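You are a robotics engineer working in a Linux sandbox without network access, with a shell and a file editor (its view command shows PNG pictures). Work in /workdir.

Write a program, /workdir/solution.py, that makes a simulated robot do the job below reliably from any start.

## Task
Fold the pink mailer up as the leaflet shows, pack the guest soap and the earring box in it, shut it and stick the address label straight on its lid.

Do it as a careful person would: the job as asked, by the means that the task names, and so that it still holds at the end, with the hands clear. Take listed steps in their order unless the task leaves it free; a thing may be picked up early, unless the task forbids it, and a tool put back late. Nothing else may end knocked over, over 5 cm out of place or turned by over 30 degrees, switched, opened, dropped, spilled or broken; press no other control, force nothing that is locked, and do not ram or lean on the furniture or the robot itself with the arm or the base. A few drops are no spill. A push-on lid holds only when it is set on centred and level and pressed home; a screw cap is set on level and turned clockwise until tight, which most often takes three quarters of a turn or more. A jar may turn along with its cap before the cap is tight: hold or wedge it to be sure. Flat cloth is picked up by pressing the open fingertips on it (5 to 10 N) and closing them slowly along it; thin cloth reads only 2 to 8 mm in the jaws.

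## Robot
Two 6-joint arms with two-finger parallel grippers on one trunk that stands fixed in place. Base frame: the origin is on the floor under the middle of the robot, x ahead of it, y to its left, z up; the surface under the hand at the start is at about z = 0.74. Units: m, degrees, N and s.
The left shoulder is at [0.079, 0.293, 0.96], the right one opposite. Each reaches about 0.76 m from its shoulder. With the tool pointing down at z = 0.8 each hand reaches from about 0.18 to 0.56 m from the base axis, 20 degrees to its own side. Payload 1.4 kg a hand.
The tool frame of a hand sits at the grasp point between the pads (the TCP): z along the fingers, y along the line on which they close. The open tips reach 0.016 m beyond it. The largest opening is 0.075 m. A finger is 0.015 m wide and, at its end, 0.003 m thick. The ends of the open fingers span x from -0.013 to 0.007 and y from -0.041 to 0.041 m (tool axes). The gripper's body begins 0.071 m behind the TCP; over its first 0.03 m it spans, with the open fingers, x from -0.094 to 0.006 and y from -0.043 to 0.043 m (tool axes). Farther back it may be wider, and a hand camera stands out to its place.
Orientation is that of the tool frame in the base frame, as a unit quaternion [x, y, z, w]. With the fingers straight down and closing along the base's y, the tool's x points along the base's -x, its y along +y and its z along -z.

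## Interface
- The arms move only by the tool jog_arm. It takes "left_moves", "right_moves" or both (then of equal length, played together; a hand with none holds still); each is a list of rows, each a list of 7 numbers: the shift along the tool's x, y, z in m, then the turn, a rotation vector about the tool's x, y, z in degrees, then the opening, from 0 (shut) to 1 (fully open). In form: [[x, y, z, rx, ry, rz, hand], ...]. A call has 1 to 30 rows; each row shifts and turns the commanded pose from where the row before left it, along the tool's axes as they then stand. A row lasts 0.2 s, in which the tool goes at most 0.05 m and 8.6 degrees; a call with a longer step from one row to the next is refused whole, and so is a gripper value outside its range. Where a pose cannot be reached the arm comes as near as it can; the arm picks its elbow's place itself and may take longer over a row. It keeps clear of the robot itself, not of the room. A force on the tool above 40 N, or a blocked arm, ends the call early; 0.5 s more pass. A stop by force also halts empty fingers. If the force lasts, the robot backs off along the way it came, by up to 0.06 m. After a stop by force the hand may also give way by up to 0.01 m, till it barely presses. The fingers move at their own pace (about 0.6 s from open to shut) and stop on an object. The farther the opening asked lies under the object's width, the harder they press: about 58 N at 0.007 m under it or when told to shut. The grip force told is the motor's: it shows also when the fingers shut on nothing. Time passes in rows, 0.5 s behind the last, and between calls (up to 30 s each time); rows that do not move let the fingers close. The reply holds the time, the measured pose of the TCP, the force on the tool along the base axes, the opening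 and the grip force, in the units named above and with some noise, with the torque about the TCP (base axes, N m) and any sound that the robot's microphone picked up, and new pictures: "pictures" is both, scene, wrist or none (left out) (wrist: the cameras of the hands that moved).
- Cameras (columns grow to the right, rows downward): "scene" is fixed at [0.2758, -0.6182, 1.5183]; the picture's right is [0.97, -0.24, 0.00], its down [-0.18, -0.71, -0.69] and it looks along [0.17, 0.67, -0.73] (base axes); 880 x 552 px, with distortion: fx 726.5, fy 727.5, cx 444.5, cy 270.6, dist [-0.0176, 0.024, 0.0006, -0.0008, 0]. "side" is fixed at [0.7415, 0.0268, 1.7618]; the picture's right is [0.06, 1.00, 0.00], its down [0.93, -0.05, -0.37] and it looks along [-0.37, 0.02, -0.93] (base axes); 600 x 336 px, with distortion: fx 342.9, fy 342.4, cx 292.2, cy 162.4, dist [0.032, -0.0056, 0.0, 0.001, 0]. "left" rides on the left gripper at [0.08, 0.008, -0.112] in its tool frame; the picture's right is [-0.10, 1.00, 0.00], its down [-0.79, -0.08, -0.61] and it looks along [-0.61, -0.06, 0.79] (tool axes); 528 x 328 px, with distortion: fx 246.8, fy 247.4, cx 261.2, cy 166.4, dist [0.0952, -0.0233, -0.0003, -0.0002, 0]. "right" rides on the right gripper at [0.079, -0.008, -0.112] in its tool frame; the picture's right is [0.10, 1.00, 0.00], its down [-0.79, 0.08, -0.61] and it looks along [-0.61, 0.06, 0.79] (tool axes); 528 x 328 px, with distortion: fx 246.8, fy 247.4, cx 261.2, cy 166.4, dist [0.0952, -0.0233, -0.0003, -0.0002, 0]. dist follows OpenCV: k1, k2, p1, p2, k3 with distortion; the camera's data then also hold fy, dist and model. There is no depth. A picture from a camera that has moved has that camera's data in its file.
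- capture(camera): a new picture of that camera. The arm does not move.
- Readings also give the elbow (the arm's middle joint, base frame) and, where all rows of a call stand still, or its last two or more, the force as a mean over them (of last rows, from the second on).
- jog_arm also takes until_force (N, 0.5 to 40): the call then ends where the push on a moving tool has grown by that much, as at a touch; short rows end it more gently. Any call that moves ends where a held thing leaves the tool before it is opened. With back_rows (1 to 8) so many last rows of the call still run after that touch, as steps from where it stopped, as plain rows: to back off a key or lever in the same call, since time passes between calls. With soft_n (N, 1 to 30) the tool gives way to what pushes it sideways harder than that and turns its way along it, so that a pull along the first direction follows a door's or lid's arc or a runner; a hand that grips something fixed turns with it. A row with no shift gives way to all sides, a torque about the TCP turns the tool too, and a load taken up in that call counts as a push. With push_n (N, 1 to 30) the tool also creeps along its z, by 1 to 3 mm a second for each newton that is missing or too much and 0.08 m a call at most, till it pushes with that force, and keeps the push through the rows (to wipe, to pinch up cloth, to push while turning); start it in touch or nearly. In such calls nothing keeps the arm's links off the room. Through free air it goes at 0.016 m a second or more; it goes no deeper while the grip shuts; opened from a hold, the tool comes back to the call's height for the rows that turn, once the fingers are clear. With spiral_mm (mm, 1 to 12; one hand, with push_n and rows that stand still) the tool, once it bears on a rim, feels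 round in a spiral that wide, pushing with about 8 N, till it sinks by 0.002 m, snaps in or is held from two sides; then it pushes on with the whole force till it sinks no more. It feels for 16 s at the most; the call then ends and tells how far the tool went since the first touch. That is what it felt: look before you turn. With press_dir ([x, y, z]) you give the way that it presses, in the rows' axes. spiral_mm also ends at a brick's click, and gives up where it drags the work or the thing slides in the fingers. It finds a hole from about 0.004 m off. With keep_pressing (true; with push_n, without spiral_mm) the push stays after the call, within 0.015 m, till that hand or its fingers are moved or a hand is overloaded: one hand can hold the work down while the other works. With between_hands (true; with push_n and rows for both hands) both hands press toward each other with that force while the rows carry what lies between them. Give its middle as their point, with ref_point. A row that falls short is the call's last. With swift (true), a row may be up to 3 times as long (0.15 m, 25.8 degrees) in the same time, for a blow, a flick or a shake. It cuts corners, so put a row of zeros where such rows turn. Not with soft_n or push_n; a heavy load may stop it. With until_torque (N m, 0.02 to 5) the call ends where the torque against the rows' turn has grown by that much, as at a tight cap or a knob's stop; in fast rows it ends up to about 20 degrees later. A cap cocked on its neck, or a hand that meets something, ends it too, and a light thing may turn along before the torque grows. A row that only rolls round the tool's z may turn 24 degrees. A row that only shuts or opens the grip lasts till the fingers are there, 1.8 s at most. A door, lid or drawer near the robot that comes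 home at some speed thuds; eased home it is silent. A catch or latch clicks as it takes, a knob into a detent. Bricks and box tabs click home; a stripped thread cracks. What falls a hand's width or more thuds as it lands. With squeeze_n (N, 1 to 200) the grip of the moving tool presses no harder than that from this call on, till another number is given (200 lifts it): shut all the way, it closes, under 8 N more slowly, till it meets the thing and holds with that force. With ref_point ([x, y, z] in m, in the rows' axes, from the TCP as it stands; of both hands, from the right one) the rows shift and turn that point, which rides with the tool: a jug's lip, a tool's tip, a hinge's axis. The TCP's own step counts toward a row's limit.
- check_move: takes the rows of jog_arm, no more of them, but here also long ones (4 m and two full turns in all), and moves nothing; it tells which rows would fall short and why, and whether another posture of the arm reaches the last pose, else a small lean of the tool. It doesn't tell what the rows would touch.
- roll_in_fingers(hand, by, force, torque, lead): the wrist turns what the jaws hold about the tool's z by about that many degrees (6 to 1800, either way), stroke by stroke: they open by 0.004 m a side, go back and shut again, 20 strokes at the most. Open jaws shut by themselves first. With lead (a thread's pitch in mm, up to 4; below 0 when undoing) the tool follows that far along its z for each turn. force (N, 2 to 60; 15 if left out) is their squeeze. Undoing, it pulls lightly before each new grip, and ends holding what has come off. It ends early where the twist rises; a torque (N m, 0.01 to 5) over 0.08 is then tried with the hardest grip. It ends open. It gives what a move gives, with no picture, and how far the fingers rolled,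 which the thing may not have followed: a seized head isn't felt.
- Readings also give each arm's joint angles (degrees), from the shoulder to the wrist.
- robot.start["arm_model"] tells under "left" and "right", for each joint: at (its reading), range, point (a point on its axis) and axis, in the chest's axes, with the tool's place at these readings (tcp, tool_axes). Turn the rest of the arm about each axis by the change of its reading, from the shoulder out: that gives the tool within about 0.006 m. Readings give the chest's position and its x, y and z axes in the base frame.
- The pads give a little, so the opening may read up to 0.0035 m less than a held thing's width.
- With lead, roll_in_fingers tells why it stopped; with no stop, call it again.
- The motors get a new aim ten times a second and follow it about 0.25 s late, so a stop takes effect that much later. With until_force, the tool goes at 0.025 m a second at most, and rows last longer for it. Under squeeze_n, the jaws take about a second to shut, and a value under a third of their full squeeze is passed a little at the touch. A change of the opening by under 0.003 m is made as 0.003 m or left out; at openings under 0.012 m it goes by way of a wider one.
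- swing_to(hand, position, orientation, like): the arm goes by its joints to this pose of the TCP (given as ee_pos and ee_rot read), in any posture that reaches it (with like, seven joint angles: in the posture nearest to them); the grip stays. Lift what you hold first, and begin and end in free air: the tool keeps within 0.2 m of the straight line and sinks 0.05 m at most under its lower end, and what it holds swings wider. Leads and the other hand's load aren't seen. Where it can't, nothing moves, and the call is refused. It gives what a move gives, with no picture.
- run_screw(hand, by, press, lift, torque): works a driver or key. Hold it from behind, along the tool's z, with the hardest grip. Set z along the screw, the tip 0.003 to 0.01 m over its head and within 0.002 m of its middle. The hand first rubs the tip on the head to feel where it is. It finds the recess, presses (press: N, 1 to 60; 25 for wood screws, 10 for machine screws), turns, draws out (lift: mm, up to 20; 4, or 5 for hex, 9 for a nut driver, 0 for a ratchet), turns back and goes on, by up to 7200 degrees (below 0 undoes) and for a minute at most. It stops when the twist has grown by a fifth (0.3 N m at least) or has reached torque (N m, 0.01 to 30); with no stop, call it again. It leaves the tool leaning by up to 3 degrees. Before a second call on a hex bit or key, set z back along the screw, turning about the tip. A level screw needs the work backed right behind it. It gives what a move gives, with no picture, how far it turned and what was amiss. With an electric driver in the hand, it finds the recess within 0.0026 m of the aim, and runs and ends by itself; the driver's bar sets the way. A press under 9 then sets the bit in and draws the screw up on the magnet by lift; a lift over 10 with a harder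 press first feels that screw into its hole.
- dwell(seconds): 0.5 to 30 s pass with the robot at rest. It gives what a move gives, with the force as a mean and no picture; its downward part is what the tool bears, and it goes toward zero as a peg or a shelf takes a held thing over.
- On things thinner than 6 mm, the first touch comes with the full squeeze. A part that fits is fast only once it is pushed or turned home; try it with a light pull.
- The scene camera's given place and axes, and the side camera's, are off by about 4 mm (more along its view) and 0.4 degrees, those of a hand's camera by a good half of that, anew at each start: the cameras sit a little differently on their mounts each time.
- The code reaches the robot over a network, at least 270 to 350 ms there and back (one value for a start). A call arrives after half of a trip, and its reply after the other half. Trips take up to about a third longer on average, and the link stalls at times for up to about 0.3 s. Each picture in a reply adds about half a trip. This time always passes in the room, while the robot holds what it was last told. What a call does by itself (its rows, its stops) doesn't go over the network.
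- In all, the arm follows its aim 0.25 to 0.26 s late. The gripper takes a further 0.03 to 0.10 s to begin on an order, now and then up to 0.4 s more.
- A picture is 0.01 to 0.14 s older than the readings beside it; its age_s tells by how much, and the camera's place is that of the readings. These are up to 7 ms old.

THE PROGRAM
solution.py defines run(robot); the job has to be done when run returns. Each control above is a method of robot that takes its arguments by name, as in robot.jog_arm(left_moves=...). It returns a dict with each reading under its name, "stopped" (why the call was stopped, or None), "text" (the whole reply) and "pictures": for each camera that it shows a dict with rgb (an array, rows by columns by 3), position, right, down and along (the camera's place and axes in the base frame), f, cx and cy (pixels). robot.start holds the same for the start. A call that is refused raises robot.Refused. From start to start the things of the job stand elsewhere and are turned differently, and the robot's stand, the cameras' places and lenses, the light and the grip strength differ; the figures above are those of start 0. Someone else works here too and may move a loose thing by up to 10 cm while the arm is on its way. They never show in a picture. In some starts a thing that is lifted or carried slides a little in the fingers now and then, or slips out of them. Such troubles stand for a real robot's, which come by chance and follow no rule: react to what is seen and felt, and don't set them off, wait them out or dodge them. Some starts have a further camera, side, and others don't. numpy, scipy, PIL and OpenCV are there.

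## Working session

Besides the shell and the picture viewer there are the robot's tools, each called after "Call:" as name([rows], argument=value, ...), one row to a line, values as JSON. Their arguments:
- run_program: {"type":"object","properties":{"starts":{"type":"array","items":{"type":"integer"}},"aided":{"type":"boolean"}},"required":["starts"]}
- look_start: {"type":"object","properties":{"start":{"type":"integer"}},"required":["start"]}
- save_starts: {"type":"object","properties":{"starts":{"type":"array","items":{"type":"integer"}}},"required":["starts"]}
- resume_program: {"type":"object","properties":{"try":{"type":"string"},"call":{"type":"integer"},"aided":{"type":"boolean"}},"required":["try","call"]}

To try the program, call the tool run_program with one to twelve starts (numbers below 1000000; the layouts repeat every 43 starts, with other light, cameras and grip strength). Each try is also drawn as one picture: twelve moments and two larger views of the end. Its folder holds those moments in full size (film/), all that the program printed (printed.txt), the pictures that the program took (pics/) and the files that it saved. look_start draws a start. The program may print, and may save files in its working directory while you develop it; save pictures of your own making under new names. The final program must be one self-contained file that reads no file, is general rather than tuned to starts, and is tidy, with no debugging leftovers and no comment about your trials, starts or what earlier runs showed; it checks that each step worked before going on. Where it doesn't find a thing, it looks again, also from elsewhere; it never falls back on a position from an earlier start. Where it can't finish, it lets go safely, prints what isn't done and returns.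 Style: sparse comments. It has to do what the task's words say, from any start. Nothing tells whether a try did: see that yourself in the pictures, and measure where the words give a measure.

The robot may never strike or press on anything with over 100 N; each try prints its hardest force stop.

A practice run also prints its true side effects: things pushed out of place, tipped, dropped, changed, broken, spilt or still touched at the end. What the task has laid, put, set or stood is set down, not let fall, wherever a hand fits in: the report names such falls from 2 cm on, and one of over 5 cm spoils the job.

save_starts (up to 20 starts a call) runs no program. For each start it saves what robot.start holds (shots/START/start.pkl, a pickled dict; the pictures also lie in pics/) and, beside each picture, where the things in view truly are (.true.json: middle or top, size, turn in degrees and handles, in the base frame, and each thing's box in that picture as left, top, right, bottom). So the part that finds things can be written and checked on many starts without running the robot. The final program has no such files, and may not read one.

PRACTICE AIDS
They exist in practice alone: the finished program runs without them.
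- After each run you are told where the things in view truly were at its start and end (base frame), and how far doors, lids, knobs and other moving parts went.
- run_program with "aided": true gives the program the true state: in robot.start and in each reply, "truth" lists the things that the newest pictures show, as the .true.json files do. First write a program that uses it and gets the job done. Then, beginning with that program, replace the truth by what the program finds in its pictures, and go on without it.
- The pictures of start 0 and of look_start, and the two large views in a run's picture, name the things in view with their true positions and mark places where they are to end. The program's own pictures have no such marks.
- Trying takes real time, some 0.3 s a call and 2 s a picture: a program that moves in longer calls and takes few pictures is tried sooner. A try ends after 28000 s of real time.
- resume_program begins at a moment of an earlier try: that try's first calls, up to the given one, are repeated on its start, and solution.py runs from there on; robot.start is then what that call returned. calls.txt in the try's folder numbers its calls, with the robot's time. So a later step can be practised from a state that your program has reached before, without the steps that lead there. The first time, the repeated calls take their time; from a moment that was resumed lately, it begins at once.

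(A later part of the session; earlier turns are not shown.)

```bash
cd /workdir; ls; ls dev
```

```text
dev
out
pics
runs
shots
solution.py
start0
__pycache__
common.py
core.py
dry.py
exp.py
first.py
fric.py
geom.py
harness.py
job.py
job_old.py
kfit.py
kin.py
lib.py
lo.sh
local.py
outl.py
pics.py
replay.py
sheet.py
show.py
sim.py
stiff.py
summ.py
t_fing.py
t_fing2.py
wfit.py
```

```bash
cd /workdir; cat dev/core.py
```

```text
import re

import cv2
import numpy as np
from scipy.ndimage import map_coordinates
from scipy.spatial.transform import Rotation

# Lengths are in mm and angles in degrees. The mailer's frame has its origin on the table under
# the middle of the base, X to the right and Y toward the lid.
HANDS = ("left", "right")
OTHER = {"left": "right", "right": "left"}
SIDE = {"left": -1, "right": 1}
TABLE = 740.0
X, Y, Z = np.eye(3)
OPEN = 75.0
CARD = 3.0


class Trouble(Exception):
    pass


class Unreachable(Trouble):
    pass


class Blocked(Trouble):
    pass


def vec(*v):
    return np.array(v, float)


def unit(v):
    return np.asarray(v, float) / np.linalg.norm(v)


def sin(a):
    return np.sin(np.radians(a))


def cos(a):
    return np.cos(np.radians(a))


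def wrap(a, period=360.0):
    return (a + period / 2) % period - period / 2


def rot(v):
    return cv2.Rodrigues(np.radians(np.asarray(v, float)))[0]


def rotvec(R):
    return np.degrees(cv2.Rodrigues(R)[0].ravel())


def pose(p=(0, 0, 0), R=None):
    T = np.eye(4)
    T[:3, 3] = p
    if R is not None:
        T[:3, :3] = R
    return T


def inv(T):
    return pose(-T[:3, :3].T @ T[:3, 3], T[:3, :3].T)


def at(T, P):
    return np.asarray(P, float) @ T[:3, :3].T + T[:3, 3]


def about(point, v):
    R = rot(v)
    return pose(point - R @ point, R)


def nudge(x):
    return pose(x[:3], rot(x[3:]))


def offset(T):
    return np.r_[T[:3, 3], rotvec(T[:3, :3])]


def blend(A, B, s):
    R = A[:3, :3] @ rot(s * rotvec(A[:3, :3].T @ B[:3, :3]))
    return pose(A[:3, 3] + s * (B[:3, 3] - A[:3, 3]), R)


def flat_pose(x, y, yaw):
    return pose((x, y, TABLE), rot((0, 0, yaw)))


def yaw_of(T):
    return np.degrees(np.arctan2(T[1, 0], T[0, 0]))


def carried(T):
    """Turns a small shift and turn in T's frame into the same motion in T's parent frame."""
    R = T[:3, :3]
    A = np.zeros((6, 6))
    A[:3, :3] = A[3:, 3:] = R
    A[:3, 3:] = np.cross(T[:3, 3], R.T).T * np.pi / 180
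    return A


# ---------------------------------------------------------------- the blank

def make_panels():
    def mirrored(half):
        return half + [(-x, y) for x, y in half[::-1] if x]

    def strip(a, b, ya, yb):
        return [(a, -ya), (b, -yb), (b, yb), (a, ya)]

    panels = {
        "base": (None, None, None, strip(-93.3, 93.3, 51.5, 51.5)),
        "front": ("base", (0, -51.5), -X, mirrored(
            [(0, -102), (7, -105), (10, -112), (90, -112), (90, -51.5)])),
        "back": ("base", (0, 51.5), X, mirrored([(90, 51.5), (90, 112.4)])),
        "lid": ("back", (0, 112.4), X, mirrored([(82.1, 112.4), (82.1, 212.1)])),
        "tuck": ("lid", (0, 212.1), X, mirrored([(79, 212.1), (79, 250), (74, 262), (62, 267)])),
    }
    ear = [(90, 54), (135, 54), (139, 58), (139, 94), (114, 109), (90, 110)]
    wing = [(82.1, 113), (100, 118), (120, 133), (135, 158), (135, 188), (82.1, 205)]
    for hand, s in SIDE.items():
        for name, parent, x, shape in (
                ("front ear", "front", 90, [(a, -b) for a, b in ear[::-1]]),
                ("back ear", "back", 90, ear),
                ("wing", "lid", 82.1, wing),
                ("wall", "base", 93.3, strip(93.3, 154.3, 52, 52)),
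                ("top", hand + " wall", 154.3, strip(154.3, 161.1, 50, 50)),
                ("inner", hand + " top", 161.1, strip(161.1, 221, 48, 46))):
            panels[f"{hand} {name}"] = (parent, (s * x, 0), -s * Y, [(s * a, b) for a, b in shape[::s]])
    return panels


PANELS = make_panels()


def panel_poses(angles):
    T = {}
    for name, (parent, point, axis, _) in PANELS.items():
        if parent is None:
            T[name] = np.eye(4)
        else:
            T[name] = T[parent] @ about(vec(*point, CARD / 2), axis * angles.get(name, 0.0))
    return T


def panel_rim(shape, step=4.0, trim=3.0):
    P = np.c_[shape, np.full(len(shape), CARD)]
    rim = []
    for a, b in zip(P, np.roll(P, -1, 0)):
        t = unit(b - a)
        rim += [(a + t * s, t, np.cross(t, Z)) for s in np.arange(trim, np.linalg.norm(b - a) - trim + 1, step)]
    return np.array(rim)


def blank_outline():
    shapes = [np.array(panel[3], np.float32) for panel in PANELS.values()]
    rim, owner = [], []
    for name, panel in PANELS.items():
        for point in panel_rim(panel[3]):
            if all(cv2.pointPolygonTest(s, tuple((point[0] + 5 * point[2])[:2]), False) < 0 for s in shapes):
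                rim.append(point)
                owner.append(name)
    return np.array(rim), np.array(owner)


OUTLINE, OWNER = blank_outline()

# Silhouette of an open finger (tool frame): its outer edge, then the far edge of its inner face.
FINGER_EDGES = ([(7, 55.3, -38), (7, 49.3, -24), (7, 43.9, -10), (7, 41.7, 4), (7, 40.5, 10)],
                [(-7.8, 37.5, 12), (-18.2, 37.5, 0), (-27, 37.5, -14), (-37.5, 37.5, -30)])
FINGER_END = (5.4, 38.7, 16)
TIP = vec(-1, 0, 16)


# ---------------------------------------------------------------- pictures

class View:
    def __init__(self, picture):
        self.rgb = np.ascontiguousarray(picture["rgb"])
        axes = np.stack([picture["right"], picture["down"], picture["along"]], 1)
        self.T = pose(1000 * np.asarray(picture["position"]), Rotation.from_matrix(axes).as_matrix())
        self.focal = vec(picture["f"], picture.get("fy", picture["f"]))
        self.centre = vec(picture["cx"], picture["cy"])
        self.dist = list(picture.get("dist", [0.0] * 5))
        self.log = np.log(cv2.GaussianBlur(self.rgb.astype(np.float32), (0, 0), 0.7) + 12)
        self.light = self.log.mean(2)
        self.pink = self.log[..., 2] - self.log[..., 1]
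        self.dark = np.percentile(self.light, 80) - 0.65

    def pixels(self, P):
        """Projects points given in the camera's frame."""
        z = np.maximum(P[..., 2], 1e-3)
        x, y = P[..., 0] / z, P[..., 1] / z
        k1, k2, p1, p2, k3 = self.dist
        r2 = np.minimum(x * x + y * y, 2.2)
        g = 1 + r2 * (k1 + r2 * (k2 + r2 * k3))
        u = np.stack([x * g + 2 * p1 * x * y + p2 * (r2 + 2 * x * x),
                      y * g + 2 * p2 * x * y + p1 * (r2 + 2 * y * y)], -1)
        return np.clip(u * self.focal + self.centre, -1e4, 1e4)

    def project(self, P):
        return self.pixels(at(inv(self.T), P))

    def sample(self, image, u):
        return map_coordinates(image, [u[..., 1], u[..., 0]], order=1, cval=np.nan)

    def from_above(self, image, grid):
        u = self.project(grid).astype(np.float32)
        return cv2.remap(image, u[..., 0], u[..., 1], cv2.INTER_LINEAR, borderValue=(np.nan,) * 4)

    def edges(self, T, rim, reach, fingers=False):
        """Seeks the edge across each rim point (place, tangent, outward). T leads to the camera's frame."""
        Q = at(T, rim[:, 0])
        u = self.pixels(Q)
        n = (self.pixels(at(T, rim[:, 0] + rim[:, 1])) - u)[:, ::-1] * (1, -1)
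        n *= np.sign(((self.pixels(at(T, rim[:, 0] + rim[:, 2])) - u) * n).sum(1))[:, None]
        n /= np.linalg.norm(n, axis=1)[:, None] + 1e-9
        s = np.arange(-reach - 2, reach + 2.01, 0.5)
        line = u[:, None] + n[:, None] * s[:, None]
        light = self.sample(self.light, line)
        if fingers:
            level = np.exp(light)
            drop = (level[:, 8:] - level[:, :-8]) / 250 * (light[:, :-8] < self.dark)
        else:
            pink = self.sample(self.pink, line)
            drop = (pink[:, :-8] - pink[:, 8:]) * (np.minimum(light[:, :-8], light[:, 8:]) > self.dark)
        drop = np.nan_to_num(drop)
        peak = drop.max(1)
        near = abs(np.arange(drop.shape[1]) - drop.argmax(1)[:, None]) < 7
        w = np.clip(drop - 0.6 * peak[:, None], 0, None) * near
        miss = w @ s[4:-4] / (w.sum(1) + 1e-9)
        slope = np.stack([((self.pixels(at(nudge(e * 0.05), Q)) - u) * n).sum(1) / 0.05 for e in np.eye(6)], 1)
        return miss, slope, (peak > 0.17) & (abs(miss) < reach - 0.6)

    def fit(self, T, rim, reaches, spread, fingers=False):
        """Refines T. Returns it, its information matrix in the camera's frame and the points that agree."""
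        prior = np.diag(1 / np.asarray(spread, float) ** 2) if np.ndim(spread) == 1 else spread
        T0 = T
        for reach in reaches:
            miss, slope, found = self.edges(T, rim, reach, fingers)
            gone = offset(T @ inv(T0))
            x = np.zeros(6)
            for _ in range(6):
                w = found / (1 + ((miss - slope @ x) / max(reach / 5, 0.5)) ** 2) / max(reach / 4, 1) ** 2
                info = slope.T @ (slope * w[:, None])
                x = np.linalg.solve(info + prior, slope.T @ (w * miss) - prior @ gone)
            T = nudge(x) @ T
        return T, info, found & (abs(miss - slope @ x) < 1.2)


def finger_rim():
    rim = []
    for edge, outward in zip(FINGER_EDGES, (Y, -Y)):
        edge = np.array(edge, float)
        for a, b in zip(edge[:-1], edge[1:]):
            rim += [(a + s * (b - a), unit(b - a), outward) for s in (0.2, 0.5, 0.8)]
    rim = np.array(rim + [(FINGER_END, Y, Z)] * 3)
    return np.concatenate([rim, rim * (1, -1, 1)])


FINGERS = finger_rim()


# ---------------------------------------------------------------- arms

class Arm:
    JOINTS = [0, 1, 3, 4, 5, 6]
    STIFFNESS = vec(270, 400, 300, 17, 14, 9)

    def __init__(self, model, chest):
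        pick = lambda key: np.array(model[key], float)[self.JOINTS]
        self.home, self.limits = pick("at"), pick("range")
        self.points = at(chest, 1000 * pick("point"))
        self.axes = np.array([chest[:3, :3] @ unit(a) for a in pick("axis")])
        axes = Rotation.from_matrix(np.array(model["tool_axes"]).T).as_matrix()
        self.tool = chest @ pose(1000 * np.array(model["tcp"]), axes)
        self.error = np.zeros(6)
        self.mount = np.eye(4)

    def chain(self, q):
        T, points, axes = np.eye(4), [], []
        for p, a, turn in zip(self.points, self.axes, q - self.home):
            points.append(at(T, p))
            axes.append(T[:3, :3] @ a)
            T = T @ about(p, a * turn)
        return T @ self.tool, np.array(points), np.array(axes)

    def forward(self, q):
        return self.chain(q)[0]

    def guess(self, T):
        wrist = at(T, (-43, 0, -167))[:2] - self.points[0, :2]
        heading = np.degrees(np.arctan2(wrist[1], wrist[0]))
        roll = wrap(np.degrees(np.arctan2(-T[1, 0], -T[0, 0])) - heading)
        sense = np.sign(self.axes[0, 2])
        return vec(sense * heading, 35, 80, 50, 90, -sense * np.clip(roll, -110, 110))

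    def solve(self, T, near=None):
        for q in ([] if near is None else [near]) + [self.guess(T)]:
            for _ in range(30):
                C, points, axes = self.chain(q)
                e = np.r_[T[:3, 3] - C[:3, 3], 3 * rotvec(T[:3, :3] @ C[:3, :3].T)]
                if e @ e < 0.003:
                    return q
                J = np.c_[np.radians(np.cross(axes, C[:3, 3] - points)), 3 * axes].T
                dq = np.linalg.solve(J.T @ J + 0.002 * np.eye(6), J.T @ e)
                q = np.clip(q + dq * min(1, 25 / abs(dq).max()), self.limits[:, 0] - 6, self.limits[:, 1] + 6)
        raise Unreachable("a pose is out of reach")

    def joints_for(self, T, near=None, margin=0.5):
        """The joint readings at which the tool truly is at T."""
        q = self.solve(T, near) - self.error
        if (q < self.limits[:, 0] + margin).any() or (q > self.limits[:, 1] - margin).any():
            raise Unreachable("a pose lies beyond a joint's range")
        return q

    def strain(self, q, force, tip):
        """How far the soft joints' aim has to lead for the tool's tip to push with that force."""
        T, points, axes = self.chain(q + self.error)
        return np.degrees(np.cross(axes, at(T, tip) - points) @ force / 1000 / self.STIFFNESS)

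    def truly(self, q, reading):
        return self.forward(q + self.error) @ inv(self.forward(q)) @ reading


class Calibration:
    """Finds each arm's joint errors and camera seat from its pictures of the blank and of its own fingers."""

    def __init__(self, arms):
        self.arms = arms
        self.seat = {h: (np.diag([1 / 2.3 ** 2] * 3 + [1 / 0.3 ** 2] * 3), np.zeros(6)) for h in HANDS}
        self.sights, self.places, self.priors = [], [], []

    def new_place(self, M, spread):
        self.places.append(M)
        self.priors.append((M, 1 / np.asarray(spread, float) ** 2))

    def add_fingers(self, hand, view, reading):
        T0 = inv(view.T) @ reading
        T, info, good = view.fit(T0, FINGERS, (9, 5, 3), [2.3] * 3 + [0.3] * 3, fingers=True)
        if good.sum() > 20:
            H, b = self.seat[hand]
            self.seat[hand] = (H + info / 8, b + info / 8 @ offset(T0 @ inv(T)))

    def add(self, hand, q, given, T, info):
        floor = carried(pose((0, 0, 130)))
        floor = floor @ np.diag([0.6 ** 2] * 3 + [0.2 ** 2] * 3) @ floor.T
        weight = np.linalg.inv(np.linalg.inv(info / 6 + 1e-6 * np.eye(6)) + floor)
        self.sights.append((hand, q, given, T, weight, len(self.places) - 1))

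    def solve(self):
        size = 25 + 3 * len(self.places)
        for turn_no in range(4):
            H, b = np.zeros((size, size)), np.zeros(size)
            for k, hand in enumerate(HANDS):
                arm, (seat, pull) = self.arms[hand], self.seat[hand]
                joints, mount = slice(12 * k, 12 * k + 6), slice(12 * k + 6, 12 * k + 12)
                H[joints, joints] = np.diag(1 / vec(1, 2, 2.5, 3, 3, 3) ** 2)
                b[joints] = -H[joints, joints] @ arm.error
                H[mount, mount] = seat
                b[mount] = pull - seat @ offset(arm.mount)
            H[24, 24] = 1 / 1.5 ** 2
            b[24] = (TABLE - self.places[0][2, 3]) * H[24, 24]
            for i, (M, (M0, weight)) in enumerate(zip(self.places, self.priors)):
                place = slice(25 + 3 * i, 28 + 3 * i)
                H[place, place] = np.diag(weight)
                b[place] = weight * offset(inv(M) @ M0)[[0, 1, 5]]
            self.misfit = []
            for hand, q, given, T, weight, i in self.sights:
                arm, k = self.arms[hand], HANDS.index(hand)
                C = arm.truly(q, given) @ arm.mount
                _, points, axes = arm.chain(q + arm.error)
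                local = carried(inv(C))
                J = np.zeros((6, size))
                J[:, 12 * k:12 * k + 6] = local @ np.c_[np.radians(np.cross(points, axes)), axes].T
                J[:, 12 * k + 6:12 * k + 12] = np.eye(6)
                J[:, [25 + 3 * i, 26 + 3 * i, 27 + 3 * i, 24]] = -carried(inv(C) @ self.places[i])[:, [0, 1, 5, 2]]
                e = offset(inv(C) @ self.places[i] @ inv(T))
                self.misfit.append(e @ weight @ e)
                if turn_no > 1:
                    weight = weight / (1 + self.misfit[-1] / 25)
                H += J.T @ weight @ J
                b += J.T @ weight @ e
            x = np.linalg.solve(H, b)
            for k, hand in enumerate(HANDS):
                self.arms[hand].error = self.arms[hand].error + x[12 * k:12 * k + 6]
                self.arms[hand].mount = self.arms[hand].mount @ nudge(x[12 * k + 6:12 * k + 12])
            for i, (dx, dy, turn) in enumerate(x[25:].reshape(-1, 3)):
                self.places[i] = self.places[i] @ nudge(vec(dx, dy, x[24], 0, 0, turn))
        self.covariance = np.linalg.inv(H)
        return self.places[-1]


def table_grid(centre, half, cell, height):
    x = np.arange(-half, half + cell / 2, cell)
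    gx, gy = np.meshgrid(centre[0] + x, centre[1] + x)
    return np.stack([gx, gy, np.full_like(gx, TABLE + height)], -1)


def card_evidence(view, grid):
    """Per cell of the grid: +1 on pink card, -1 on anything else that is lit, 0 where hidden or unseen."""
    red = view.log[..., 0] - view.log[..., 1]
    card = (view.pink > -0.07) & (red > 0.13)
    image = np.where(view.light > view.dark, np.where(card, 1, -1), 0).astype(np.float32)
    return np.nan_to_num(view.from_above(image, grid))


def match_blank(evidence, grid, yaws):
    cell = grid[0, 1, 0] - grid[0, 0, 0]
    half = int(300 / cell)
    padded = np.pad(evidence, half).astype(np.float32)
    best = (-np.inf,)
    for yaw in yaws:
        mask = np.zeros((2 * half + 1,) * 2, np.uint8)
        R = rot((0, 0, yaw))[:2, :2]
        for panel in PANELS.values():
            corners = np.array(panel[3]) @ R.T / cell + half
            cv2.fillPoly(mask, [np.round(16 * corners).astype(np.int32)], 1, shift=4)
        ring = cv2.dilate(mask, np.ones((int(40 / cell) | 1,) * 2, np.uint8))
        score = cv2.matchTemplate(padded, 2.0 * mask.astype(np.float32) - ring, cv2.TM_CCORR) / ring.sum()
        j, i = np.unravel_index(score.argmax(), score.shape)
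        if score[j, i] > best[0]:
            best = (score[j, i], flat_pose(*grid[j, i, :2], yaw))
    return best


# ---------------------------------------------------------------- moving

def facing(point, body):
    """Tool axes with the fingers along point and the gripper's body, opposite its camera, toward body."""
    z = unit(point)
    x = unit(z * (z @ body) - body)
    return np.c_[x, np.cross(z, x), z]


def leaning(*tilts):
    """The fingers' direction: down, tilted by each (direction, angle)."""
    return unit(sum((np.asarray(d) * sin(a) / cos(a) for d, a in tilts), -Z))


def finger_tip(R, side, gap, x=-1.0):
    """The end of the inner face of the finger that lies toward side."""
    return vec(x, np.sign(R[:, 1] @ side) * gap / 2, 16)


def placed(M, p, R, tip=TIP):
    return M @ pose(np.asarray(p, float) - R @ tip, R)


class Rig:
    def __init__(self, robot):
        self.robot = robot
        self.reply = robot.start
        axes = Rotation.from_matrix(np.array(self.reply["chest axes"]).T).as_matrix()
        chest = pose(1000 * np.array(self.reply["chest position"]), axes)
        self.arms = {h: Arm(self.reply["arm_model"][h], chest) for h in HANDS}
        self.aim = {h: self.reading(h) for h in HANDS}
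        self.gap = {h: OPEN for h in HANDS}
        self.adrift = set()

    def reading(self, hand):
        return pose(1000 * np.array(self.reply[hand + "_ee_pos"]),
                    Rotation.from_quat(self.reply[hand + "_ee_rot"]).as_matrix())

    def joints(self, hand):
        return np.array(self.reply[hand + "_joint angles"], float)[Arm.JOINTS]

    def width(self, hand):
        return 1000 * self.reply[hand + "_width"]

    def tool(self, hand):
        return self.arms[hand].truly(self.joints(hand), self.reading(hand))

    def command(self, hand, T, force=(0, 0, 0), tip=TIP):
        arm = self.arms[hand]
        q = arm.joints_for(T, self.joints(hand))
        return arm.forward(q + arm.strain(q, force, tip))

    def reaches(self, hand, *poses):
        try:
            return all(self.arms[hand].joints_for(T, margin=3) is not None for T in poses)
        except Unreachable:
            return False

    def eased(self, hand, T, most=40):
        """T, with the fingers leaning away from the shoulder as far as is needed to reach it."""
        tip = at(T, TIP)
        outward = unit((tip - self.arms[hand].points[0]) * (1, 1, 0))
        for lean in range(0, most + 1, 4):
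            leant = about(tip, np.cross(outward, Z) * lean) @ T
            if self.reaches(hand, leant):
                return leant
        raise Unreachable("a place is out of reach")

    def play(self, paths, gaps=None, rest=0, pictures="none", **options):
        """Runs rows of commanded poses. Returns False if a held thing left the fingers on the way."""
        gaps = gaps or {}
        paths = {h: list(paths.get(h) or [self.aim[h]]) for h in HANDS if h in paths or h in gaps}
        count = max(len(p) for p in [*paths.values(), *map(np.atleast_1d, gaps.values())]) + rest
        pad = lambda items: list(items) + [items[-1]] * (count - len(items))
        paths = {h: pad(p) for h, p in paths.items()}
        gaps = {h: pad(np.atleast_1d(gaps.get(h, self.gap[h]))) for h in paths}
        done, kept = 0, True
        while done < count:
            part, rows = {}, {}
            for h, path in paths.items():
                part[h] = [self.aim[h]]
                for T in path[done:done + 30]:
                    d = offset(inv(part[h][-1]) @ T)
                    share = min(1, 49 / (np.linalg.norm(d[:3]) + 1e-9), 8.5 / (np.linalg.norm(d[3:]) + 1e-9))
                    part[h].append(part[h][-1] @ nudge(share * d))
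                steps = [offset(inv(a) @ b) / (1000, 1000, 1000, 1, 1, 1) for a, b in zip(part[h], part[h][1:])]
                rows[h + "_moves"] = [[*map(float, s), float(np.clip(g / OPEN, 0, 1))]
                                      for s, g in zip(steps, gaps[h][done:])]
            row = min(count - done, 30)
            self.reply = self.robot.jog_arm(**rows, pictures=pictures if done + row == count else "none", **options)
            why = self.reply["stopped"] or "".join(str(v) for k, v in self.reply.items() if "out of reach" in k)
            named = re.search(r"row (\d+)", why)
            row = min(row, int(named.group(1))) if named else row
            done += row
            for h in paths:
                self.gap[h] = gaps[h][done - 1]
                self.aim[h] = self.reading(h) if why else part[h][row]
            if why:
                self.adrift |= set(HANDS)
                kept = False
                if "left the tool" not in why:
                    raise Blocked(why)
        return kept

    def settle(self):
        """After a stop the commanded pose is known only roughly; a swing in free air sets it anew."""
        for hand in sorted(self.adrift):
            T = self.aim[hand]
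            try:
                self.reply = self.robot.swing_to(
                    hand=hand, position=list(T[:3, 3] / 1000), like=list(self.reply[hand + "_joint angles"]),
                    orientation=list(Rotation.from_matrix(T[:3, :3]).as_quat()))
            except self.robot.Refused:
                continue
            self.adrift.discard(hand)

    def line(self, hand, commands, step=35.0, turn=8.0, start=None):
        path, last = [], self.aim[hand] if start is None else start
        for T in commands:
            d = offset(inv(last) @ T)
            n = max(1, int(np.ceil(max(np.linalg.norm(d[:3]) / step, np.linalg.norm(d[3:]) / turn) - 1e-6)))
            path += [blend(last, T, (i + 1) / n) for i in range(n)]
            last = T
        return path

    def route(self, hand, poses, step=35.0, turn=8.0, start=None):
        return self.line(hand, [self.command(hand, T) for T in poses], step, turn, start)

    def move(self, hand, poses, gap=None, step=35.0, **options):
        return self.play({hand: self.route(hand, poses, step)}, None if gap is None else {hand: gap}, **options)

    def swing(self, hand, T, start=None):
        """Rows to T on which the tool goes straight and the wrist rolls the way that its range allows."""
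        arm = self.arms[hand]
        start = self.aim[hand] if start is None else start
        a, b = arm.solve(start, self.joints(hand)), arm.joints_for(T)
        end = arm.forward(b)
        for n in range(1, 80):
            d = offset(inv(start) @ end)
            if n < max(np.linalg.norm(d[:3]) / 45, np.linalg.norm(d[3:]) / 8.3):
                continue
            path = [start] + [arm.forward(a + (b - a) * (i + 1) / n) for i in range(n)]
            for i, P in enumerate(path[1:]):
                P[2, 3] = max(P[2, 3], start[2, 3] + (end[2, 3] - start[2, 3]) * (i + 1) / n - 3)
            steps = np.array([offset(inv(p) @ q) for p, q in zip(path, path[1:])])
            if np.linalg.norm(steps[:, :3], axis=1).max() < 48 and np.linalg.norm(steps[:, 3:], axis=1).max() < 8.5:
                return path[1:]
        raise Unreachable("no way to a pose")

    def rise(self, hand, height, step=30.0):
        lack = height - at(self.tool(hand), TIP)[2]
        return self.route(hand, [self.eased(hand, pose(Z * lack) @ self.tool(hand))], step) if lack > 8 else []

    def cross(self, hand, T, height, step=30.0, start=None):
        """Rows across at a clear height and down to T."""
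        above = self.eased(hand, pose(Z * max(0, height - at(T, TIP)[2])) @ T)
        path = self.swing(hand, above, start)
        return path if np.allclose(above, T) else path + self.route(hand, [T], step, start=path[-1])

    def view(self, camera):
        picture = self.reply.get("pictures", {}).get(camera)
        return View(picture if picture is not None else self.robot.capture(camera=camera)["pictures"][camera])

    def camera(self, hand, view):
        return self.arms[hand].truly(self.joints(hand), view.T) @ self.arms[hand].mount
```

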